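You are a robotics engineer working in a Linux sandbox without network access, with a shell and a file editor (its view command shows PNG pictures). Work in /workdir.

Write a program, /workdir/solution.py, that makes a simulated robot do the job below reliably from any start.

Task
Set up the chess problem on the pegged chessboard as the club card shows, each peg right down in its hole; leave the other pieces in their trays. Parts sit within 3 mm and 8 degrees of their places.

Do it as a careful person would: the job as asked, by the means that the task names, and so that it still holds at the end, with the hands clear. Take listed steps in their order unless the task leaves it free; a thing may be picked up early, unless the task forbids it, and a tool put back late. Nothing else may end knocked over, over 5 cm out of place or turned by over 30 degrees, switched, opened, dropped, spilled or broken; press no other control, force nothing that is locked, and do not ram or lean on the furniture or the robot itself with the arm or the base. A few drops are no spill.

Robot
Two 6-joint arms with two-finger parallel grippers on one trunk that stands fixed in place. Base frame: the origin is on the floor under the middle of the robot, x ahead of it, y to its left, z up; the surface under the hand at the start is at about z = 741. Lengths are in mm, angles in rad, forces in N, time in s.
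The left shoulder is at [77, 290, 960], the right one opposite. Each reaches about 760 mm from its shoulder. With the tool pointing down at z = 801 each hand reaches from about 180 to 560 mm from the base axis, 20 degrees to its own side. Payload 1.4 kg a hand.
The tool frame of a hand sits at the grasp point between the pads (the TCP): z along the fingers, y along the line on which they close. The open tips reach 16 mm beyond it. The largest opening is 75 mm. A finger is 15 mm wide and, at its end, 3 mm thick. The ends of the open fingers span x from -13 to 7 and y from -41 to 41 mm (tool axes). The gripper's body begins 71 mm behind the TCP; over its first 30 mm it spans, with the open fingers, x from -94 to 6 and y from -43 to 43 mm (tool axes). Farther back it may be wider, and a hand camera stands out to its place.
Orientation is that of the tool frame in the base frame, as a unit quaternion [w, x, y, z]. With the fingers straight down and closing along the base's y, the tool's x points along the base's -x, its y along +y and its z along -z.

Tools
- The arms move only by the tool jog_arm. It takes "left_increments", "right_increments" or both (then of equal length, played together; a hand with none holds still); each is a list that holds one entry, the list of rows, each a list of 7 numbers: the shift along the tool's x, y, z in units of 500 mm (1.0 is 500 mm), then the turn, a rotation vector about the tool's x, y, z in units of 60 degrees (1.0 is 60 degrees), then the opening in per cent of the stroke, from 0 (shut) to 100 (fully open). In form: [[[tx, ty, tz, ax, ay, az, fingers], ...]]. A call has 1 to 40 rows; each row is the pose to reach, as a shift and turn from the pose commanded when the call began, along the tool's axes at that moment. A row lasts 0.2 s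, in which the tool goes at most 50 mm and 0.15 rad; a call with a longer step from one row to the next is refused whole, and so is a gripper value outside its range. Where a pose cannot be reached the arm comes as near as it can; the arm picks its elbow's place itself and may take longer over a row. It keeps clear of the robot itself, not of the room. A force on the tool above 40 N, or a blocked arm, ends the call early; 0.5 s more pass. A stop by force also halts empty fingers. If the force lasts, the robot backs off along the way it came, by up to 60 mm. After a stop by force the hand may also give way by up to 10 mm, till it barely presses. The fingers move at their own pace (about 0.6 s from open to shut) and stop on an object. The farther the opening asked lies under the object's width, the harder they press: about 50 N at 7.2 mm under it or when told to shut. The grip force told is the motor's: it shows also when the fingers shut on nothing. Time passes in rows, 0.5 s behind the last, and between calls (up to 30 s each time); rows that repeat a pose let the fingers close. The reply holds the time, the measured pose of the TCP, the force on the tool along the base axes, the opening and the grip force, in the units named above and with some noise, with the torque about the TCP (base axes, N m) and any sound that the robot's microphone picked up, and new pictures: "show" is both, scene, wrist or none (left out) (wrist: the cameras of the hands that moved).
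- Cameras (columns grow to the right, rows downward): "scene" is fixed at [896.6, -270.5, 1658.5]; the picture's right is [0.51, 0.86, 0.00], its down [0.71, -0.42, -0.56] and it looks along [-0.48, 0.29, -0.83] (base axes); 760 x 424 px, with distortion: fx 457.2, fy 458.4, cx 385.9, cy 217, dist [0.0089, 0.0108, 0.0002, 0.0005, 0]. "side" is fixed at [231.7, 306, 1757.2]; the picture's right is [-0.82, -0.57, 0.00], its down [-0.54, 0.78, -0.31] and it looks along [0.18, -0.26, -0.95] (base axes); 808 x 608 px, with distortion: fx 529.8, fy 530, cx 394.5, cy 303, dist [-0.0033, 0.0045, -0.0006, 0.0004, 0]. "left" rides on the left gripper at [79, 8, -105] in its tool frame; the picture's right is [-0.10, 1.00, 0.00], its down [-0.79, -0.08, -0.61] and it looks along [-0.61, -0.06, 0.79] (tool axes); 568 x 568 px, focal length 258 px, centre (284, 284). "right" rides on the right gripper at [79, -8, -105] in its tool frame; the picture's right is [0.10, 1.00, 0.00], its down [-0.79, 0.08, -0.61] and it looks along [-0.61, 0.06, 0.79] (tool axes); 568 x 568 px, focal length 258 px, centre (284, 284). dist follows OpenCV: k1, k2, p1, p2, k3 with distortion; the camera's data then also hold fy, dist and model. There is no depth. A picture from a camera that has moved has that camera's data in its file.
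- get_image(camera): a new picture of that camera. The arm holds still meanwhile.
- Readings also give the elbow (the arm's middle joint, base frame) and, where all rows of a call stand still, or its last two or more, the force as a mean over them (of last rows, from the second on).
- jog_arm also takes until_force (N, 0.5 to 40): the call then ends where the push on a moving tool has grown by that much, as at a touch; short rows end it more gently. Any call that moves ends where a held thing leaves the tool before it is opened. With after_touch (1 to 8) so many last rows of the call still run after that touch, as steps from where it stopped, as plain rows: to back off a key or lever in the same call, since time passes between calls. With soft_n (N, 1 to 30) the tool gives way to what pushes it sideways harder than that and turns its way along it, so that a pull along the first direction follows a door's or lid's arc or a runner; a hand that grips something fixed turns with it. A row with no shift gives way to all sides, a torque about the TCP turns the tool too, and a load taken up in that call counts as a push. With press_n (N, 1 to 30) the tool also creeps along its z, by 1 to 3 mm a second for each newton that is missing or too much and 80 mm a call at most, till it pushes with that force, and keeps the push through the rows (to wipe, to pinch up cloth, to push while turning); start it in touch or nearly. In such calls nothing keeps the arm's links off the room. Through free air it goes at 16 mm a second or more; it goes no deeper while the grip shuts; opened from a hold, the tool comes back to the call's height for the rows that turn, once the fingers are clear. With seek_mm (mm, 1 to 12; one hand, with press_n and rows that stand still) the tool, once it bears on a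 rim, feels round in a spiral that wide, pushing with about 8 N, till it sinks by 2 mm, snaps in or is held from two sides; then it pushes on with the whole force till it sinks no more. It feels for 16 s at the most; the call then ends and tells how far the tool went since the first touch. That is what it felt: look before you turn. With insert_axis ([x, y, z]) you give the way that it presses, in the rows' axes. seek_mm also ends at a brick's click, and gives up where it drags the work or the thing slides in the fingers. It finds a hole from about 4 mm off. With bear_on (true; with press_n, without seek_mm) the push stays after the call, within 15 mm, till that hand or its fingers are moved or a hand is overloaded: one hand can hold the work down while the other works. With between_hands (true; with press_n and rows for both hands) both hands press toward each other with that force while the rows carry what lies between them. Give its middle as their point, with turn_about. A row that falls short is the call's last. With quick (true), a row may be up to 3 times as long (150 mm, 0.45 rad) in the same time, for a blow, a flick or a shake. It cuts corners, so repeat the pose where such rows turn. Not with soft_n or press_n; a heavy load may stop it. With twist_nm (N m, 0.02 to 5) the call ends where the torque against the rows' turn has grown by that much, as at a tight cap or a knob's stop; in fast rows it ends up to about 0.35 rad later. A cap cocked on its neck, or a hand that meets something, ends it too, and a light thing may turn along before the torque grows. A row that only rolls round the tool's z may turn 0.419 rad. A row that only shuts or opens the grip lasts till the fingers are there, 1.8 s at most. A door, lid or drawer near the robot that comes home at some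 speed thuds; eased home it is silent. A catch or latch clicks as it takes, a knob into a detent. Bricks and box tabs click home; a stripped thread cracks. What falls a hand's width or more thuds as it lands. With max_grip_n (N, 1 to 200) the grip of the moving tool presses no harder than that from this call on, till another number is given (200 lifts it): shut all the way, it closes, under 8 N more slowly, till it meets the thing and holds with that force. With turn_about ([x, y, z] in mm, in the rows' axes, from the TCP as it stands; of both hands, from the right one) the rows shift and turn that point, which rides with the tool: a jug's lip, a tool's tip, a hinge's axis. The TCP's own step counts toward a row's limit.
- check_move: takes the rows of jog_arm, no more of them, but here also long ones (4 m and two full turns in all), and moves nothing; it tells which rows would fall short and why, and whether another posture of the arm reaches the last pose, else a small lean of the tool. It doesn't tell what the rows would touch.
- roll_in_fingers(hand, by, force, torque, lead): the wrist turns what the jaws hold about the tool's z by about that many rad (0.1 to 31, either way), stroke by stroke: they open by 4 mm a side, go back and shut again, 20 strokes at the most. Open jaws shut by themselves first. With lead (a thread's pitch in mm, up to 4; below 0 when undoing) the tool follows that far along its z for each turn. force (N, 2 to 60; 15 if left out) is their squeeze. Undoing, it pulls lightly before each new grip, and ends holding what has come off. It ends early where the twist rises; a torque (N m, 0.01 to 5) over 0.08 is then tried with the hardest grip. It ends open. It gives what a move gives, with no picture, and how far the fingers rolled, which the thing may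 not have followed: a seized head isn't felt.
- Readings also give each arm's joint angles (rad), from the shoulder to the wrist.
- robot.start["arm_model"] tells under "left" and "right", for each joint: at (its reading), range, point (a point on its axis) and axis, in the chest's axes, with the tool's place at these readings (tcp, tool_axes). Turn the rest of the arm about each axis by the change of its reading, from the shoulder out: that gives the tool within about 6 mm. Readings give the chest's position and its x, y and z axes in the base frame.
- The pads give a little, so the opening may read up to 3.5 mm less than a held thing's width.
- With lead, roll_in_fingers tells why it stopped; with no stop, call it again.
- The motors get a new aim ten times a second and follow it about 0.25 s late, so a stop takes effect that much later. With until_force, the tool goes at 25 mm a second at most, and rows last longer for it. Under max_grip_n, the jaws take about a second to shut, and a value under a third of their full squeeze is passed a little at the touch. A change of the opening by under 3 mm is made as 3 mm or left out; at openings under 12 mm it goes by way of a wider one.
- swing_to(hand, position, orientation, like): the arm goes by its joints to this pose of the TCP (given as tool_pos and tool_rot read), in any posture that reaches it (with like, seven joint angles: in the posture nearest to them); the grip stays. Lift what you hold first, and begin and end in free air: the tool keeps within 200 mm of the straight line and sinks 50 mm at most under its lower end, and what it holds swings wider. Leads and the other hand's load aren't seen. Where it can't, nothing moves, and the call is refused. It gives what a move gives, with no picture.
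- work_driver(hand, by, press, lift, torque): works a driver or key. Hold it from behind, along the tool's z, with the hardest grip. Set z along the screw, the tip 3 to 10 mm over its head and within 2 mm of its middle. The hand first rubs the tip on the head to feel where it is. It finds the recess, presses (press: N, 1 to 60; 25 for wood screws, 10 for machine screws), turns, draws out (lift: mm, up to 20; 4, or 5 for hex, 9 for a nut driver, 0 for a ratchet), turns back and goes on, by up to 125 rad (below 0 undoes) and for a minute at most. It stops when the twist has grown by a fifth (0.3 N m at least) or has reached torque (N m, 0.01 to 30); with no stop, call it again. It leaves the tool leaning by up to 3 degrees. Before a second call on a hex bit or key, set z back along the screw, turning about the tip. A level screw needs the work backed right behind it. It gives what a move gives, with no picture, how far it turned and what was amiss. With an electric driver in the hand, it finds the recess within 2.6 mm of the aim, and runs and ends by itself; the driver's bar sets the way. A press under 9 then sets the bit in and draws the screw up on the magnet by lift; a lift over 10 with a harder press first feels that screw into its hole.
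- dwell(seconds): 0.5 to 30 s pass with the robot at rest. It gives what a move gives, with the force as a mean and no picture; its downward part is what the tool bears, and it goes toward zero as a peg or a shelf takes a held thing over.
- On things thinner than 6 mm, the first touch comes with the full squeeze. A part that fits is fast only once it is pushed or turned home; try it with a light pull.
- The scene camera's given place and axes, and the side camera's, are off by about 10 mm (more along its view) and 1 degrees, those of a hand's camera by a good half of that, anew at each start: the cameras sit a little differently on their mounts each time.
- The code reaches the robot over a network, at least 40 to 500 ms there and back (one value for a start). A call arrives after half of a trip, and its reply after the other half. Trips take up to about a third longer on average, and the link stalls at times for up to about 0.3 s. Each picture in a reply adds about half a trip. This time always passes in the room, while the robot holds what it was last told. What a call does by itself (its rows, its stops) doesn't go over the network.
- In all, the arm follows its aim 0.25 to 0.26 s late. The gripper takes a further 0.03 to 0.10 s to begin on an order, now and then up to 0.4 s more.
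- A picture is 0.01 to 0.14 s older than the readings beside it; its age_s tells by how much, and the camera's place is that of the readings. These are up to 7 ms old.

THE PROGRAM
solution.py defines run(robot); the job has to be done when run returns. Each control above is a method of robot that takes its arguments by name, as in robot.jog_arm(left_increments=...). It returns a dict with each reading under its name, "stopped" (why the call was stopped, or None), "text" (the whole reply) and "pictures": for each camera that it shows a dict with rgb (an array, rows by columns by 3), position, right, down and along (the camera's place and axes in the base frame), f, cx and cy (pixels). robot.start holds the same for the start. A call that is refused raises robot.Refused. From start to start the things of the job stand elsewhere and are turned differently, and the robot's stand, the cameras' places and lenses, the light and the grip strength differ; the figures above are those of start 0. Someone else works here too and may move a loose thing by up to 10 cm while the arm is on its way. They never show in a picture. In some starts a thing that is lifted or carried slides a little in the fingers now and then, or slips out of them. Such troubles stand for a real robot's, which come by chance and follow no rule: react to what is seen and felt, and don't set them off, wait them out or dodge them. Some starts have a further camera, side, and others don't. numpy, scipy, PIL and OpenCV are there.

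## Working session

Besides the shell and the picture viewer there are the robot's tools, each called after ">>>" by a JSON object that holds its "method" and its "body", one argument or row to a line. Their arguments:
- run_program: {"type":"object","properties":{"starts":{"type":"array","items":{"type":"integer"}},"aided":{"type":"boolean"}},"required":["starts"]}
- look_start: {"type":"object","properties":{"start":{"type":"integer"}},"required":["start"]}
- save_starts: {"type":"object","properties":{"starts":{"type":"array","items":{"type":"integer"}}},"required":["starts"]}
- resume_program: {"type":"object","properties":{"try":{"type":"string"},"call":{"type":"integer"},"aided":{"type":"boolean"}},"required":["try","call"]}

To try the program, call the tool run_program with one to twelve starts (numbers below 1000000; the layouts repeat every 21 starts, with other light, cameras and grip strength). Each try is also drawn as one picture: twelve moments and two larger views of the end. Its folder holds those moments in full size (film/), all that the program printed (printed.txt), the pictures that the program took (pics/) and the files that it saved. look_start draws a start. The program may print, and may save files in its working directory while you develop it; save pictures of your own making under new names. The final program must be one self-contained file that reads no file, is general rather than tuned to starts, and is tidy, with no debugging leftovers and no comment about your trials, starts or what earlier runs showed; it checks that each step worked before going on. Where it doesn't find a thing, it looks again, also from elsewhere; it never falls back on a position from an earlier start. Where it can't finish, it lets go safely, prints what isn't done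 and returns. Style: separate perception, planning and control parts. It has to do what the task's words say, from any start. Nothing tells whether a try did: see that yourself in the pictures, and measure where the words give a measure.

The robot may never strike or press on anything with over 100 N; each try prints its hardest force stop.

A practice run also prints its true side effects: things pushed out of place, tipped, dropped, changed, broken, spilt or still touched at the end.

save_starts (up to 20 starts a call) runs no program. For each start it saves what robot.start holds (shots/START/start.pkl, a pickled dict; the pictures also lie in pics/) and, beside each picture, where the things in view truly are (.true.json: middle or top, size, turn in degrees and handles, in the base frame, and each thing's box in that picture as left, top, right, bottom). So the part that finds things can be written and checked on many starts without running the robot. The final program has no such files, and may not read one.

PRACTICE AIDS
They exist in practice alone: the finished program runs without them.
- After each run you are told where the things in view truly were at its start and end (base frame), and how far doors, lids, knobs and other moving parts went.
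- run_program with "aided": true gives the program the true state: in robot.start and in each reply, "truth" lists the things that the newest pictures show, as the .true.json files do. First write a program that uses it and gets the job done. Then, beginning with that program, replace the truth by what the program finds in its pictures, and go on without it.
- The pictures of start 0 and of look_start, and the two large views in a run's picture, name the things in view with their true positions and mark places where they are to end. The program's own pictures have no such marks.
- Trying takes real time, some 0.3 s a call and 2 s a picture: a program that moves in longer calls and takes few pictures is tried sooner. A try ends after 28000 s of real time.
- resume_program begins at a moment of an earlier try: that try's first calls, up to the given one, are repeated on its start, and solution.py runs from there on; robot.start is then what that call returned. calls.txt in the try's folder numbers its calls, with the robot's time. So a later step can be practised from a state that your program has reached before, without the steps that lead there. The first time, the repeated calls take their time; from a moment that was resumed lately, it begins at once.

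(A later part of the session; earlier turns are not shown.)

```bash
cd /workdir && cat src/c_camera.py src/f_card.py
```

```text
# ======================================================================================
# Perception: pictures, and where the hand cameras truly are.
# ======================================================================================

def sample(image, pixels):
    """The image's values at pixel positions, interpolated."""
    flat = np.asarray(pixels, np.float32).reshape(-1, 2)
    width = min(max(len(flat), 1), 4096)
    padded = np.concatenate([flat, np.zeros((width - len(flat) % width, 2), np.float32)])
    values = cv2.remap(image, padded.reshape(-1, width, 2), None, cv2.INTER_LINEAR)
    return values.reshape((-1,) + image.shape[2:])[:len(flat)].reshape(pixels.shape[:-1] + image.shape[2:])


def find_steps(image, pixels, normals, reach):
    """How far along each normal, within reach pixels, the image rises most (or, if it has
    colours, changes most), and by how much."""
    along = np.arange(-np.ceil(reach) - 1.5, np.ceil(reach) + 1.6, 0.5)
    profile = sample(image, pixels[:, None] + along[:, None] * normals[:, None])
    rise, along = profile[:, 4:] - profile[:, :-4], along[2:-2]
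    rise = norm(rise) if rise.ndim == 3 else rise
    best = 1 + np.argmax((rise * (1 - 0.4 * (along / along[-1])**2))[:, 1:-1], axis=1)
    before, peak, after = (rise[np.arange(len(best)), best + k] for k in (-1, 0, 1))
    fraction = 0.5 * (before - after) / np.minimum(before - 2 * peak + after, -1e-6)
    return along[best] + 0.5 * np.clip(fraction, -1, 1), np.maximum(peak, 0)


def line_points(starts, ends, spacing):
    """Points spread over line segments, the direction at each, and its segment's number."""
    counts = np.maximum(1, np.round(norm(ends - starts) / spacing)).astype(int)
    which = np.repeat(np.arange(len(counts)), counts)
    share = (np.arange(len(which)) - (np.cumsum(counts) - counts)[which] + 0.5) / counts[which]
    return starts[which] + share[:, None] * (ends - starts)[which], unit(ends - starts)[which], which


class View:
    """One picture of a hand camera, with the best estimate of the tool's pose at that moment."""

    def __init__(self, picture, hand, reading, opening, tool, mount):
        self.rgb = np.asarray(picture["rgb"], np.uint8)
        self.focal = float(picture["f"])
        self.centre = np.array([picture["cx"], picture["cy"]], float) - 0.5
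        self.hand, self.reading, self.opening = hand, reading, opening
        self.tool, self.mount = tool, mount
        self.located = []  # The landmarks by which the pose is known.
        self.evidence = None

    @property
    def camera(self):
        return self.tool @ self.mount

    @property
    def eye(self):
        return self.camera[:3, 3]

    @cached_property
    def colour(self):
        return self.rgb.astype(np.float32)

    @cached_property
    def grey(self):
        return np.ascontiguousarray(self.colour[..., 1])

    @cached_property
    def unmasked(self):
        """Nonzero where neither the picture's border nor the camera's own gripper is."""
        outline = self.project(out_of(self.tool, gripper_outline(self.hand, self.opening)))
        height, width = self.rgb.shape[:2]
        corners = [[width / 2 + SIDE[self.hand] * width * k, height + 150] for k in (0.5, -0.5)]
        mask = np.ones((height, width), np.uint8)
        cv2.fillPoly(mask, [np.round(np.vstack([outline, corners])).astype(np.int32)], 0)
        mask[:2] = mask[-2:] = mask[:, :2] = mask[:, -2:] = 0
        return cv2.erode(mask, cv2.getStructuringElement(cv2.MORPH_ELLIPSE, (7, 7)))

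    def block(self, balls):
        """Masks what lies behind some balls."""
        depths = into(self.camera, balls[:, :3])[:, 2]
        balls = balls[depths > balls[:, 3] + 5]
        for rim in self.project(balls[:, None, :3] + balls[:, None, 3:] * BALL_CORNERS):
            cv2.fillConvexPoly(self.unmasked, cv2.convexHull(np.round(rim).astype(np.int32)), 0)

    def project(self, points):
        local = into(self.camera, points)
        return np.clip(self.centre + self.focal * local[..., :2] / np.maximum(local[..., 2:], 1e-3), -3e3, 3e3)

    def rays(self, pixels):
        flat = (pixels - self.centre) / self.focal
        return unit(np.concatenate([flat, np.ones_like(flat[..., :1])], -1) @ self.camera[:3, :3].T)

    def shows(self, points):
        return sample(self.unmasked, self.project(points)) > 0

    def edge_geometry(self, points, tangents):
        """For points on edges: their pixels, the normals in the picture (to the left of the
        tangents), and how many pixels along its normal each point goes per mm of its shift."""
        pixels = self.project(points)
        normals = unit(self.project(points + 0.1 * tangents) - pixels)[:, ::-1] * [1, -1]
        return pixels, normals, self.sensitivity(points, normals)

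    def sensitivity(self, points, normals):
        camera = self.camera
        local = into(camera, points)
        depth = np.maximum(local[:, 2:], 1.0)
        slope = np.c_[normals, -np.sum(normals * local[:, :2], 1, keepdims=True) / depth]
        return (slope * self.focal / depth) @ camera[:3, :3].T

    def from_above(self, image, xs, ys, height):
        """The image laid onto a level plane (rows along x, columns along y), and where it holds."""
        pixels = self.project(lattice(xs, ys, [height])).reshape(len(xs), len(ys), 2)
        return sample(image, pixels), sample(self.unmasked, pixels) > 0


def twist_rows(points, sensitivity, pivot):
    """Pixels per unit of a twist of the points about a pivot."""
    return np.c_[sensitivity, np.cross(points - pivot, sensitivity)]


def measure_mount(views):
    """The camera's pose in the tool frame, from the outline of its own open gripper. The
    mean of several pictures keeps that outline sharp and smears the background."""
    first = views[0]
    mean = np.mean([np.minimum(view.colour.mean(2), 130) for view in views], 0).astype(np.float32)
    outline = gripper_outline(first.hand, first.opening)
    points, tangents, _ = line_points(outline[GRIPPER_EDGES], outline[GRIPPER_EDGES + 1], 2.0)
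    tangents = tangents * SIDE[first.hand]
    probe = View({"rgb": first.rgb, "f": first.focal, "cx": first.centre[0] + 0.5, "cy": first.centre[1] + 0.5},
                 first.hand, None, first.opening, np.eye(4), first.mount)
    for blur, step, count in ((4.0, 2.5, 11), (1.5, 1.0, 3)):
        smooth = cv2.GaussianBlur(np.log(mean + 10), (0, 0), blur)
        shifts = lattice(*[np.arange(-count, count + 1) * step] * 3)
        normals = probe.edge_geometry(points, tangents)[1][::2] * blur
        pixels = probe.project(points[None, ::2] - shifts[:, None])
        contrast = np.clip(sample(smooth, pixels + normals) - sample(smooth, pixels - normals), -0.1, 0.3)
        probe.mount = shifted(probe.mount, shifts[contrast.mean(1).argmax()])
    stiffness = np.array([1e-3] * 3 + [(0.7 * DEG)**-2] * 3)
    for reach in (6, 4, 3, 2, 2, 2):
        pixels, normals, sensitivity = probe.edge_geometry(points, tangents)
        miss, rise = find_steps(mean, pixels, normals, reach)
        rows = -twist_rows(points, sensitivity, probe.eye)
        weight = np.clip(rise / 15, 0, 1) / (1 + (5 * miss / reach)**2) / 0.5**2
        pull = stiffness * twist_between(probe.mount, first.mount)
        probe.mount = twisted(probe.mount, np.linalg.solve(
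            rows.T @ (rows * weight[:, None]) + np.diag(stiffness), rows.T @ (weight * miss) + pull))
    return probe.mount if np.mean((np.abs(miss) < 1) & (rise > 3)) > 0.7 else None


class ArmErrors:
    """How a tool truly lies beside its reading: a Gaussian process over the arm's postures,
    which learns from every picture that shows the board or a tray."""

    SMOOTH = np.array([6.0] * 3 + [1.2 * DEG] * 3)**2
    LOCAL = np.array([1.0] * 3 + [0.2 * DEG] * 3)**2
    PLAY = np.array([0.5] * 3 + [0.1 * DEG] * 3)**2
    JOINT_OFFSET = 2.5 * DEG
    MEMORY = 110

    def __init__(self, hand):
        self.hand, self.readings, self.errors, self.noises = hand, [], [], []
        self.known = self.factor = self.weights = None

    def _describe(self, readings):
        readings = readings.reshape(-1, 4, 4)
        places, axes, _ = arm_chain(self.hand, joints_for(self.hand, readings)[0])
        effects = np.concatenate([np.cross(axes, readings[:, None, :3, 3] - places), axes], -1)
        where = np.c_[readings[:, :3, 3] / 450, readings[:, :3, 2] / 1.8, readings[:, :3, 0] / 3.5]
        return where, effects.transpose(0, 2, 1).reshape(-1, 6) * self.JOINT_OFFSET

    def _covariance(self, a, b):
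        apart = np.sum((a[0][:, None] - b[0][None])**2, -1)
        return (a[1] @ b[1].T + np.kron(np.exp(-apart / 2), np.diag(self.SMOOTH))
                + np.kron(np.exp(-8 * apart), np.diag(self.LOCAL)))

    def learn(self, reading, tool, noise):
        if len(self.readings) == self.MEMORY:
            apart = norm(self.known[0][:, None] - self.known[0][None]) + 1e3 * np.tri(self.MEMORY)
            for record in (self.readings, self.errors, self.noises):
                del record[apart.min(1).argmin()]
        self.readings.append(reading)
        self.errors.append(twist_between(reading, tool))
        self.noises.append(noise + np.diag(self.PLAY))
        self.known = self._describe(np.array(self.readings))
        covariance = self._covariance(self.known, self.known)
        for k, block in enumerate(self.noises):
            covariance[6 * k:6 * k + 6, 6 * k:6 * k + 6] += block
        self.factor = cho_factor(covariance)
        self.weights = cho_solve(self.factor, np.ravel(self.errors))

    def error(self, readings):
        if not self.readings:
            return np.zeros(readings.shape[:-2] + (6,))
        where, effects = self._describe(readings)
        apart = np.sum((where[:, None] - self.known[0][None])**2, -1)
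        weights = self.weights.reshape(-1, 6)
        error = ((effects @ (self.known[1].T @ self.weights)).reshape(-1, 6)
                 + np.exp(-apart / 2) @ weights * self.SMOOTH + np.exp(-8 * apart) @ weights * self.LOCAL
                 + np.exp(-20 * apart[:, -1:]) * weights[-1] * self.PLAY)
        return error.reshape(readings.shape[:-2] + (6,))

    def doubt(self, reading):
        here = self._describe(reading)
        covariance = self._covariance(here, here) + np.diag(self.PLAY)
        if self.readings:
            shared = self._covariance(here, self.known)
            covariance -= shared @ cho_solve(self.factor, shared.T)
        return covariance

    def true_pose(self, reading):
        return twisted(reading, self.error(reading))

    def reading_for(self, tool):
        reading = tool
        for _ in range(3):
            reading = twisted(tool, -self.error(reading))
        return reading


@dataclass
class Sighting:
    """Known points measured in a picture: each is seen on the line through `pixels` that
    lies across `normals`."""
    points: np.ndarray
    pixels: np.ndarray
    normals: np.ndarray
    weights: np.ndarray

    @classmethod
    def of_points(cls, points, pixels, accuracy):
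        return cls(np.repeat(points, 2, 0).reshape(-1, 3), np.repeat(pixels, 2, 0).reshape(-1, 2),
                   np.tile(np.eye(2), (len(points), 1)), np.full(2 * len(points), accuracy**-2.0))

    def __add__(self, other):
        return Sighting(*(np.concatenate(pair) for pair in zip(vars(self).values(), vars(other).values())))

    def misses(self, view):
        return np.sum((self.pixels - view.project(self.points)) * self.normals, 1)

    def agreeing(self, view):
        return np.exp(-self.misses(view)**2) * (self.weights > 0)


def adjust_view(view, sighting, expected, doubt, tolerance):
    """Moves the view's tool pose to where the sighting and the expected pose agree best.
    Returns what the sighting alone tells: an information matrix and its pull on the pose."""
    stiffness = np.linalg.inv(doubt)
    for slack in (4, 2, 1, 1):
        miss = sighting.misses(view)
        rows = -twist_rows(sighting.points, view.sensitivity(sighting.points, sighting.normals), view.tool[:3, 3])
        weight = sighting.weights / (1 + (miss / (slack * tolerance))**2)**2
        information, pull = rows.T @ (rows * weight[:, None]), rows.T @ (weight * miss)
        step = np.linalg.solve(information + stiffness, pull + stiffness @ twist_between(view.tool, expected))
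        view.tool = twisted(view.tool, step)
    return information, pull - information @ step
# ======================================================================================
# Perception: the club card, which leans behind the board.
# ======================================================================================

def symmetric(*halves):
    """Outlines made from their right halves."""
    return [half + [(-x, y) for x, y in half[::-1]] for half in halves]


# The parts of the printed chess figures: x from a square's middle, y from its top, 32 to a square.
FIGURES = {
    "king": symmetric([(0, 4.5), (1, 5.8), (0, 7), (1.2, 9.3), (0, 11), (0, 20.2)], [(6.5, 20.2), (6.3, 26)],
                      [(0, 11), (2, 9.7), (5, 9.3), (8.5, 11), (10.3, 14.5), (9, 18), (6.5, 20.2)]),
    "queen": symmetric([(0, 6), (1.5, 18.5), (5, 6.5), (4.5, 18.5), (8.5, 11), (5, 20)],
                       [(5.5, 19), (6.5, 23)], [(5.5, 23), (6.5, 26)]),
    "bishop": symmetric([(0, 4), (1.5, 5.5), (0, 7), (4.5, 12), (5, 15.5), (3, 19)], [(3, 19), (3.7, 22.5)],
                        [(1.5, 22.5), (9.5, 24.5), (9.5, 26.7), (0, 25.5)]),
    "rook": symmetric([(2, 4), (1, 7), (5.5, 6.5), (5.5, 4), (8.5, 4), (6.5, 8.5)], [(5.5, 9.5), (5.5, 22.5)],
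                      [(8, 24), (8.5, 26)]),
    "pawn": symmetric([(1, 4.7), (1.8, 6.4), (1, 8.5)], [(1.5, 9), (3.6, 11), (4, 14), (2, 16.7)],
                      [(2.5, 16.7), (6, 19), (8, 22.5), (8.5, 25.8)]),
    "knight": [[(-5.5, 5.3), (-2.7, 6.2), (0, 4.8), (1.7, 8.5), (5, 12.5), (7.3, 18), (8.3, 26.7), (-5.7, 26.7),
                (-5, 22.5), (-0.3, 17.3), (-4, 21.3), (-7, 21), (-8.3, 18), (-6.7, 10)]]}


class Card:
    """Gathers pictures of the card's diagram and reads the problem from them."""

    MIDDLE = np.array([275.0, 0.0, 133.0])  # Roughly, from the board's frame along the base's axes.
    UPWARD = np.array([np.sin(29 * DEG), 0.0, np.cos(29 * DEG)])
    CELL, CELL_SIZE = 32, 34.0  # A square of the diagram, in pixels of the straightened picture and in mm.
    BLANK = 0.035  # An empty square's brightness varies by less than this share.

    def __init__(self, board):
        self.middle = board.frame[:3, 3] + self.MIDDLE
        self.patches = {square: [] for square in SQUARES}

    def _diagram_pixels(self, view):
        """For each pixel of the straightened diagram, its place in a view; None if it isn't found."""
        cell = self.CELL
        grid = lattice(np.arange(-6 * cell, 6 * cell), np.arange(-10 * cell, 8 * cell))[:, :2] * self.CELL_SIZE / cell
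        pixels = view.project(self.middle - grid @ [self.UPWARD, EY]).reshape(12 * cell, -1, 2)
        ramp = np.clip(np.arange(-8, 9) / 2, -1, 1).astype(np.float32)
        match = np.abs(cv2.matchTemplate(sample(view.colour.mean(2), pixels), np.outer(ramp, ramp), cv2.TM_CCOEFF_NORMED))
        peaks = np.argwhere((match == ndimage.maximum_filter(match, cell // 2)) & (match > 0.8))
        places, numbers = inner_corners(8.0 + peaks[np.argsort(-match[tuple(peaks.T)])], cell)
        if numbers is None:
            return None
        quarter_turns = np.round(unit(np.linalg.lstsq(numbers - numbers.mean(0), places, rcond=None)[0]))
        mapping = cv2.findHomography(((numbers - 3) @ quarter_turns + 4) * cell - 0.5, pixels[tuple(places.astype(int).T)])[0]
        return None if mapping is None else warp(mapping, np.indices((8 * cell, 8 * cell)).transpose(1, 2, 0))

    def take_in(self, view):
        pixels, cell = self._diagram_pixels(view), self.CELL
        for square in SQUARES if pixels is not None else ():
            top, left = (8 - int(square[1])) * cell, (ord(square[0]) - ord("a")) * cell
            inner = pixels[top + 3:top + cell - 3, left + 3:left + cell - 3]
            if sample(view.unmasked, inner).all():
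                patch = sample(view.colour, inner).mean(2)
                self.patches[square].append(patch.ravel() / np.median(patch[:, [0, -1]]))

    @cached_property
    def _patterns(self):
        """Each figure at some offsets and blurs, as terms of a patch: light, then filling and lines."""
        span, patterns = np.arange(3, self.CELL - 3), []
        places = lattice(span, span)[:, 1::-1]
        for (kind, parts), blur in itertools.product(FIGURES.items(), (0.7, 1.2, 1.8)):
            outlines = [np.int32(np.round(8 * np.add(part, [self.CELL / 2, 0]))) for part in parts]
            filling, lines = np.zeros((2, 8 * self.CELL, 8 * self.CELL), np.float32)
            drawing = np.dstack([cv2.fillPoly(filling, outlines, 1), cv2.polylines(lines, outlines, True, 1, 8)])
            drawing = cv2.GaussianBlur(drawing, (0, 0), 8 * blur)
            for offset in lattice(*[[-0.8, 0, 0.8]] * 2)[:, :2]:
                patterns.append((kind, np.c_[np.ones(len(places)), places, sample(drawing, 8 * (places + offset + 0.5))]))
        return patterns

    def _figure(self, patch):
        """The colour and kind of the figure in a patch, or None; and how clearly it is that."""
        light = self._patterns[0][1][:, :3]
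        unevenness = np.std(patch - light @ np.linalg.lstsq(light, patch, rcond=None)[0])
        if unevenness < self.BLANK:
            return None, self.BLANK / (unevenness + 0.01)
        misfits = {}
        for kind, terms in self._patterns:
            weights = np.linalg.solve(terms.T @ terms, terms.T @ patch)
            name = "black" if weights[3] < -0.3 else "white", kind
            misfits[name] = min(misfits.get(name, np.inf), np.hypot(np.std(patch - terms @ weights), 0.015))
        misfits[None] = unevenness * 0.85
        first, second = sorted(misfits, key=misfits.get)[:2]
        return first, misfits[second] / misfits[first]

    def read(self, clarity):
        """The figures by their squares, or None if any square isn't seen with that clarity."""
        if not all(self.patches.values()):
            return None
        figures = {square: self._figure(np.mean(patches, 0)) for square, patches in self.patches.items()}
        problem = {square: name for square, (name, _) in figures.items() if name}
        kings = sorted(colour for colour, kind in problem.values() if kind == "king")
        return problem if kings == sorted(COLOURS) and min(clear for _, clear in figures.values()) > clarity else None
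```

```bash
cd /workdir && cat src/d_furniture.py
```

```text
# ======================================================================================
# Perception: the board and the trays.
# ======================================================================================

def checker_crossings(image, valid, radius, least_contrast):
    """The (row, column) places where four squares of a checker pattern meet, strongest first."""
    span = np.arange(-radius - 1, radius + 2)
    offsets = span[:, None] + 1j * span[None]
    ring = np.exp(-(np.abs(offsets) - radius)**2)

    def harmonic(values, order):
        kernel = ring * np.exp(1j * order * np.angle(offsets)) / ring.sum()
        return np.hypot(cv2.filter2D(values, -1, kernel.real), cv2.filter2D(values, -1, kernel.imag))

    variation = np.sqrt(np.maximum(harmonic(image**2, 0) - harmonic(image, 0)**2, 0))
    response = (3 * harmonic(image, 2) - 1.4 * variation) * ndimage.binary_erosion(valid, iterations=radius)
    response = cv2.GaussianBlur(response, (0, 0), 0.7)
    peaks = np.argwhere((response == ndimage.maximum_filter(response, 2 * radius + 1))
                        & (response > least_contrast / 6))
    return peaks[np.argsort(-response[tuple(peaks.T)])].astype(float)


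def warp(homography, points):
    return cv2.perspectiveTransform(np.asarray(points, float).reshape(-1, 1, 2), homography).reshape(np.shape(points))


def grow_grid(crossings, pitch):
    """The largest regular grid of about that pitch among points: its places and grid numbers."""
    best = np.zeros((0, 2)), np.zeros((0, 2))
    for seed in crossings[:30]:
        steps = [step for step in crossings - seed if 0.72 * pitch < norm(step) < 1.28 * pitch]
        pairs = [(a, b) for a in steps for b in steps if a[0] * b[1] - a[1] * b[0] > 0.9 * norm(a) * norm(b)]
        if not pairs:
            continue
        mapping = np.linalg.inv(np.vstack([np.c_[pairs[0][0], pairs[0][1], seed], UP]))
        for extent in (1, 2, 3, 4, 6, 6):
            numbers = warp(mapping, crossings)
            fits = (norm(numbers - np.round(numbers)) < 0.18) & (np.abs(numbers).max(1) < extent + 0.5)
            mapping = cv2.findHomography(crossings[fits], np.round(numbers[fits]))[0] if fits.sum() > 5 else None
            if mapping is None:
                break
        if mapping is not None and fits.sum() > len(best[0]):
            best = crossings[fits], np.round(numbers[fits])
    return best


def inner_corners(crossings, pitch):
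    """The inner corners of a chessboard among crossings and, if enough of them are there to tell
    which they are, their grid numbers from 0 to 6."""
    places, numbers = grow_grid(crossings, pitch)
    windows = np.abs(numbers - lattice(range(-6, 7), range(-6, 7))[:, None, :2]).max(-1) <= 3
    second, first = windows[np.argsort(windows.sum(1))[-2:]]
    if first.sum() < max(30, second.sum() + 2):
        return places[first], None
    return places[first], numbers[first] - numbers[first].min(0)


def camera_from_points(view, points, pixels):
    """The camera's pose in the frame of some coplanar points that it sees."""
    _, turn, shift = cv2.solvePnP(points, (pixels - view.centre) / view.focal, np.eye(3), None,
                                  flags=cv2.SOLVEPNP_SQPNP)
    return inverse(pose(rotation(turn.ravel()), shift.ravel()))


def set_level(frame):
    return pose(about(UP, bearing(frame[:3, 0])), [*frame[:2, 3], TABLE])


class Board:
    """The chessboard: x runs from file a to file h, y from rank 1 to rank 8."""

    def __init__(self, frame):
        self.frame = frame

    @property
    def away(self):
        """The direction along the board's edges that leads away from the robot."""
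        return max(DICE @ self.frame[:3, :3].T, key=lambda way: way[0])

    @property
    def marks(self):
        return out_of(self.frame, lattice(*[np.arange(-3, 4) * SQUARE] * 2, [BOARD_TOP]))

    def hole(self, square):
        file, rank = ord(square[0]) - ord("a"), int(square[1]) - 1
        return out_of(self.frame, [(file - 3.5) * SQUARE, (rank - 3.5) * SQUARE, BOARD_TOP])

    @staticmethod
    def search(view):
        """The board's frame if the picture shows enough of it, else None."""
        xs, ys, top = np.arange(200, 900, 2.0), np.arange(-500, 600, 2.0), TABLE + BOARD_TOP
        crossings = checker_crossings(*view.from_above(np.log(view.grey + 10), xs, ys, top), 4, 0.36)
        places, numbers = inner_corners(crossings, SQUARE / 2)
        if numbers is None:
            return None
        places = np.c_[xs[0] + 2 * places[:, 0], ys[0] + 2 * places[:, 1], np.full(len(places), top)]
        points = np.c_[(numbers - 3) * SQUARE, np.full(len(places), BOARD_TOP)]
        frame = view.camera @ inverse(camera_from_points(view, points, view.project(places)))
        turns = [frame @ pose(about(UP, k * np.pi / 2)) for k in range(4)]
        diagonal = [[k + 9, k, BOARD_TOP] for k in (np.arange(8) - 3.5) * SQUARE]
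        shades = [np.median(sample(view.grey, view.project(out_of(turn, diagonal)))) for turn in turns[:2]]
        turns = turns[int(np.argmin(shades))::2]
        lettering = [Board._lettering(view, turn) / max(shades) for turn in turns]
        if not np.all(np.isfinite(lettering)) or abs(lettering[0] - lettering[1]) < 0.15:
            return None
        return turns[int(np.argmax(lettering))]

    @staticmethod
    def _lettering(view, frame):
        """How much light print the two borders that should bear the letters and numbers show."""
        strip = lattice(np.arange(-110, 111), np.arange(-134, -125), [BOARD_TOP])
        points = out_of(frame, np.vstack([strip, strip[:, [1, 0, 2]]]))
        shades = sample(view.grey, view.project(points))[view.shows(points)]
        return np.ptp(np.percentile(shades, [40, 94])) if len(shades) > len(points) / 3 else np.nan

    def sight(self, view, reach):
        """Finds the squares' corners within reach mm of where the view's pose expects them."""
        half = 12 + int(2 * min(reach, 12))
        span = np.arange(-half, half + 1) / 2
        patch = lattice(span, span).reshape(len(span), len(span), 3)
        ramp = np.clip(np.arange(-12, 13) / 2, -1, 1)
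        template = np.outer(ramp, ramp).astype(np.float32)
        points, pixels, strays = [], [], 0
        for i, j in itertools.product(range(-4, 5), repeat=2):
            corner = np.array([i * SQUARE, j * SQUARE, BOARD_TOP])
            place = out_of(self.frame, corner)
            if not view.shows(place + lattice([-4, 4], [-4, 4])).all() or unit(view.eye - place)[2] < 0.17:
                continue
            image = sample(view.grey, view.project(out_of(self.frame, corner + patch)))
            match = cv2.matchTemplate(image, template * (1 if (i + j) % 2 else -1), cv2.TM_CCOEFF_NORMED)
            row, column = np.unravel_index(match.argmax(), match.shape)
            if match[row, column] < 0.9:
                continue
            if max(abs(i), abs(j)) == 4:
                strays += 1
                continue
            found = cv2.cornerSubPix(cv2.GaussianBlur(image, (0, 0), 1.2), np.float32([[column + 12, row + 12]]),
                                     (8, 8), (-1, -1), (3, 15, 0.02))[0]
            points.append(place)
            pixels.append(view.project(out_of(self.frame, corner + [*(found[::-1] - half) / 2, 0])))
        return Sighting.of_points(*(([], []) if strays > 1 else (points, pixels)), 0.25)


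def rectangle(middle, half, height=0.0):
    """The corners of a level rectangle, anticlockwise."""
    return np.c_[middle + half * np.array([[-1, -1], [1, -1], [1, 1], [-1, 1]]), np.full(4, height)]


def behind_box(eye, points, low, high):
    """Which points a box hides from an eye; all in the box's frame."""
    way = eye - points
    way = np.where(np.abs(way) < 1e-6, 1e-6, way)
    a, b = (low - points) / way, (high - points) / way
    return np.maximum(np.minimum(a, b).max(-1), 0) < np.minimum(np.maximum(a, b).min(-1), 1)


def behind_balls(eyes, points, balls):
    """For each eye, which points lie behind any of some balls."""
    rays, offsets = eyes[..., None, :] - points, balls[:, :3] - points[:, None]
    along = np.clip(np.einsum("...pk,pbk->...pb", unit(rays), offsets), 0, norm(rays)[..., None])
    return (norm(offsets)**2 - along**2 < balls[:, 3]**2).any(-1)


class Tray:
    """A shallow wooden tray with a rack of six holes."""

    def __init__(self, frame):
        self.frame = frame

    @property
    def marks(self):
        rim = rectangle(0, TRAY_HALF, RIM_TOP)
        return out_of(self.frame, np.vstack([RACK_HOLES, RACK_HOLES, line_points(rim, np.roll(rim, 1, 0), 60.0)[0]]))

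    def gap(self, point):
        """How far a point lies outside the tray's outline."""
        return (np.abs(into(self.frame, point)[:2]) - TRAY_HALF).max()

    @classmethod
    def search(cls, views, board):
        """The trays, two at the most, that the pictures show beside the board."""
        step, half = 5.0, 46
        xs, ys = np.arange(100, 1000, step), board.frame[1, 3] + np.arange(-750, 750, step)
        off_board = np.abs(into(board.frame, lattice(xs, ys))[:, :2]).max(1).reshape(len(xs), -1) - BOARD_HALF
        total, count = np.zeros((2, len(xs), len(ys)))
        for view in views:
            image, valid = view.from_above(cv2.GaussianBlur(view.colour, (0, 0), 1), xs, ys, TABLE + TRAY_FLOOR)
            valid &= off_board > 12
            warmth = np.log((image[..., 0] + 8) / (image[..., 2] + 8))
            plain = np.percentile(warmth[valid & (off_board < 60)], 30)
            total += np.clip((warmth - plain - 0.2) / 0.08, -1, 1) * valid
            count += valid
        evidence = (total / np.maximum(count, 1)).astype(np.float32)
        span, headings, matches = np.arange(-half, half + 1) * step, np.arange(0, 180, 2) * DEG, []
        for heading in headings:
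            beyond = (np.abs(lattice(span, span) @ about(UP, heading))[:, :2] - TRAY_HALF).max(1)
            inner, outer = beyond < 0, (beyond > 0) & (beyond < 22)
            template = (inner / inner.sum() - outer / outer.sum()).reshape(len(span), -1) / 2
            matches.append(cv2.matchTemplate(evidence, template.astype(np.float32), cv2.TM_CCORR))
        matches, trays = np.array(matches), []
        while len(trays) < 2 and matches.max() > 0.45:
            best, row, column = np.unravel_index(matches.argmax(), matches.shape)
            apart = np.abs(np.indices(matches.shape[1:]).T - [row, column]).max(-1).T
            crosswise, guesses = np.cos(2 * (headings - headings[best])) < 0, []
            for turns in (~crosswise, crosswise):
                turn, row, column = np.unravel_index(np.argmax(matches * (apart < 14) * turns[:, None, None]), matches.shape)
                frames = [pose(about(UP, headings[turn] + flip), [xs[row + half], ys[column + half], TABLE])
                          for flip in (0, np.pi)]
                guesses.append(cls(min(frames, key=lambda frame: cls._rack_hue(views, frame))))
            agreements = [guess.fit(views) for guess in guesses]
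            if max(agreements) > 0.5:
                trays.append(guesses[np.argmax(agreements)])
            matches[:, apart < half] = 0
        return trays

    @staticmethod
    def _rack_hue(views, frame):
        """Green over red where the rack should be; the rack's wood is redder than the floor's."""
        strip = out_of(frame, lattice(np.arange(-70, 71, 4), np.arange(-80, -49, 4), [RACK_TOP]))
        colours = np.vstack([sample(view.colour, view.project(strip))[view.shows(strip)] for view in views]) + 1
        return np.median(colours[:, 1] / colours[:, 0]) if len(colours) else 1.0

    def fit(self, views):
        """Shifts and turns the tray onto its edges in pictures of known pose; tells how well it fits."""
        for reach in (14, 8, 5, 2, 2):
            sightings = [self.sight(view, reach) for view in views]
            rows = np.vstack([twist_rows(s.points, view.sensitivity(s.points, s.normals), self.frame[:3, 3])
                              for view, s in zip(views, sightings)]) * [1, 1, 0, 0, 0, 1]
            miss = np.concatenate([s.misses(view) for view, s in zip(views, sightings)])
            weight = np.concatenate([s.weights for s in sightings]) / (1 + (3 * miss / reach)**2)
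            self.frame = twisted(self.frame, np.linalg.solve(rows.T @ (rows * weight[:, None]) + 1e-2 * np.eye(6),
                                                             rows.T @ (weight * miss)))
        agreeing = np.concatenate([s.agreeing(view) for view, s in zip(views, sightings)])
        return agreeing.sum() / max(len(agreeing), 200)

    def hides(self, eye, points, margin=0.0):
        """Which points lie behind the rack or the rim."""
        eye, points = into(self.frame, eye), into(self.frame, points)
        hidden = np.zeros(points.shape[:-1], bool)
        for low, high in SEEN_TRAY[1:]:
            hidden |= behind_box(eye, points, low - margin, high + margin)
        return hidden

    def _outline(self, view, middle, half, foot, top):
        """Points and tangents along a box's outline: the foot of its near sides, else their top."""
        corners = rectangle(middle, half)
        ahead = unit(np.roll(corners, -1, 0) - corners)
        points, tangents, _ = line_points(corners + 8 * ahead, np.roll(corners, -1, 0) - 8 * ahead, 6.0)
        near = np.sum(np.cross(tangents, UP) * (into(self.frame, view.eye) - points), 1) > 0
        points[:, 2] = np.where(near, foot, top)
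        return out_of(self.frame, points), tangents @ self.frame[:3, :3].T, near

    def sight(self, view, reach):
        """Finds the tray's outline, the rack's edges and its empty holes within about reach mm."""
        around = out_of(self.frame, line_points(rectangle(0, TRAY_HALF + 14),
                                                np.roll(rectangle(0, TRAY_HALF + 14), 1, 0), 10.0)[0])
        table = sample(view.colour, view.project(around[view.shows(around)])) + 1
        cast = np.percentile(table[:, 0] / table[:, 2], 30) if len(table) else 1.0
        wood = np.maximum(view.colour[..., 0] - np.float32(cast) * view.colour[..., 2], -3)
        points, tangents, _ = self._outline(view, 0, TRAY_HALF, 3.0, RIM_OUTLINE)
        sighting = self._sight_edges(view, wood, points, tangents, reach, 1.2)
        sighting += self._sight_holes(view, min(reach, 20))
        if reach <= 5:
            points, tangents, near = self._outline(view, RACK_MIDDLE, RACK_HALF, RACK_TOP - 0.4, RACK_TOP)
            sighting += self._sight_edges(view, view.grey, points[near], tangents[near], reach, 1.2)
        return sighting

    def _sight_edges(self, view, image, points, tangents, reach, accuracy):
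        keep = view.shows(points) & ~self.hides(view.eye, points, -0.5) & (unit(view.eye - points)[:, 2] > 0.3)
        points = points[keep]
        pixels, normals, sensitivity = view.edge_geometry(points, tangents[keep])
        scale = np.median(norm(sensitivity)) if len(points) else 1.0
        miss, rise = find_steps(cv2.GaussianBlur(image, (0, 0), 0.9), pixels, normals, max(2.0, reach * scale))
        pixels = pixels + miss[:, None] * normals
        weights = np.clip((rise - 3) / 10, 0, 1) * (sample(view.unmasked, pixels) > 0)
        return Sighting(points, pixels, normals, weights / accuracy**2)

    def _sight_holes(self, view, reach):
        half = 11 + int(2 * reach)
        span = np.arange(-half, half + 1) / 2
        patch = lattice(span, span).reshape(len(span), len(span), 3)
        disc = np.arange(-11, 12) / 2
        template = np.clip(np.hypot(disc[:, None], disc) - HOLE_RADIUS + 0.5, 0, 1).astype(np.float32)
        points, pixels = [], []
        for hole in out_of(self.frame, RACK_HOLES):
            if not view.shows(hole + lattice([-5, 5], [-5, 5])).all():
                continue
            match = cv2.matchTemplate(sample(view.grey, view.project(hole + patch)), template, cv2.TM_CCOEFF_NORMED)
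            if match.max() > 0.82:
                middle = np.array(ndimage.center_of_mass(np.maximum(match - match.max() + 0.12, 0)))
                points.append(hole)
                pixels.append(view.project(hole + [*(middle + 11 - half) / 2, 0]))
        return Sighting.of_points(points, pixels, 0.4)


def is_missing(view, landmark):
    """Tells if a registered view has a plain sight of a landmark's place, and doesn't show it there."""
    rays = view.eye - landmark.marks
    in_sight = view.shows(landmark.marks) & (unit(rays)[:, 2] > 0.35) & (norm(rays) < 400)
    return in_sight.sum() > 15 and landmark not in view.located


def register(view, landmarks, doubt):
    """Corrects the view's pose by the board or trays, chiefly the first of them, and notes which of
    them fit. Returns the tool pose that the picture alone tells and its covariance, or None."""
    expected, best, most, view.located = view.tool, None, 0, []
    for reaches in ((6, 4, 2), (14, 8, 5, 3, 2), (28, 14, 8, 5, 3, 2)):
        view.tool = expected
        for reach in reaches:
            sightings = [landmark.sight(view, reach) for landmark in landmarks]
            sighting = sum((replace(further, weights=0.1 * further.weights) for further in sightings[1:]), sightings[0])
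            information, pull = adjust_view(view, sighting, expected, doubt * reaches[0] / 2, 0.6 * reach)
        counts = np.array([sighting.agreeing(view).sum() for sighting in sightings])
        shares = counts / [len(sighting.points) + 1 for sighting in sightings]
        counts *= shares > 0.58
        if counts.sum() > 9 and counts[0] + 0.1 * counts.sum() > most:
            best, most = (view.tool, information, pull), counts[0] + 0.1 * counts.sum() + 3
            view.located = list(itertools.compress(landmarks, counts))
            if counts[0] > 24 and shares[0] > 0.82:
                break
    if best is None:
        view.tool = expected
        return None
    view.tool, information, pull = best
    covariance = np.linalg.inv(information + np.diag(np.array([50.0] * 3 + [0.2] * 3)**-2))
    return twisted(view.tool, covariance @ pull), covariance
```

```bash
cd /workdir && sed -n 176,186p src/e_pieces.py; sed -n 66,72p src/h_clearance.py; sed -n 45,60p src/k_arm.py; sed -n 124,134p src/l_crew.py
```

```text
    def _measure(self, piece, view, reach, by_colour):
        """The piece's outline against the picture's edges: rows for its twist, misses, weights."""
        points, tangents = piece.outline(view)
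        keep = (sample(self.free[view], view.project(points)) > 0) & ~self.scene.hides(view.eye, points)
        pixels, normals, sensitivity = view.edge_geometry(points[keep], tangents[keep])
        if by_colour:
            miss, rise = find_steps(view.colour, pixels, -normals, reach)
        else:
            miss, rise = find_steps(self.evidence[view], pixels, -normals, reach)
        return twist_rows(points[keep], sensitivity, piece.middle), -miss, np.clip(rise / (22 if by_colour else 1), 0, 1)


    def __init__(self, scene, eye, other_tool=None, ignore=()):
        self.scene, self.eye, self.hand = scene, eye, eye.hand
        self.pieces = [piece for piece in scene.pieces if piece not in ignore] + list(filter(scene.is_seated, scene.lost))
        other, margin = OTHER[self.hand], self.BETWEEN_ARMS
        if other_tool is None:
            other_tool, margin = parked(scene, other), 2 * margin
            batch = unstretched(self.hand, np.array(commands[begin:begin + 40]))
            steps = inverse(self.command) @ batch
            rows = np.c_[steps[:, :3, 3] / 500, turn_of(steps) / (60 * DEG),
                         np.full(len(steps), np.clip(100 * self.aim / FULL_OPENING, 0, 100))]
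            try:
                reply = self.robot.jog_arm(**{f"{self.hand}_increments": [rows.tolist()]}, **options)
            except self.robot.Refused as refusal:
                raise Setback(f"the {self.hand} arm refused a move: {refusal}") from None
            self._take_in(reply)
            self.command, self.last_shift = batch[-1], (batch[-1] - self.command)[:3, 3]
            if reply["stopped"] or "would meet" in reply["text"] or norm(self.command[:3, 3] - self.reading[:3, 3]) > 40:
                self._take_in(self.robot.dwell(seconds=1.0))
                self.command = self.reading
                raise Setback(f"the {self.hand} arm stopped short ({reply['stopped'] or 'out of reach'})")
        return reply

                return problem
        raise Setback("the card can't be read")

    def survey(self, frame, turn):
        """Finds the pieces round a frame's origin, looking from directions turned aside both ways."""
        hand = self.hand_for(frame[:3, 3])
        corners = out_of(frame, rectangle(np.array([0, -15]), np.array([50, 55]), RACK_TOP))
        views = [self.look_at(hand, corner, 275, side * turn, 60 * DEG) for side in (-1, 1) for corner in corners[::-side]]
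        spots = out_of(frame, lattice(np.arange(-215, 216, 3), np.arange(-230, 165, 3)))
        self.scene.search([view for view in views if view.located], spots, afresh=True)
```

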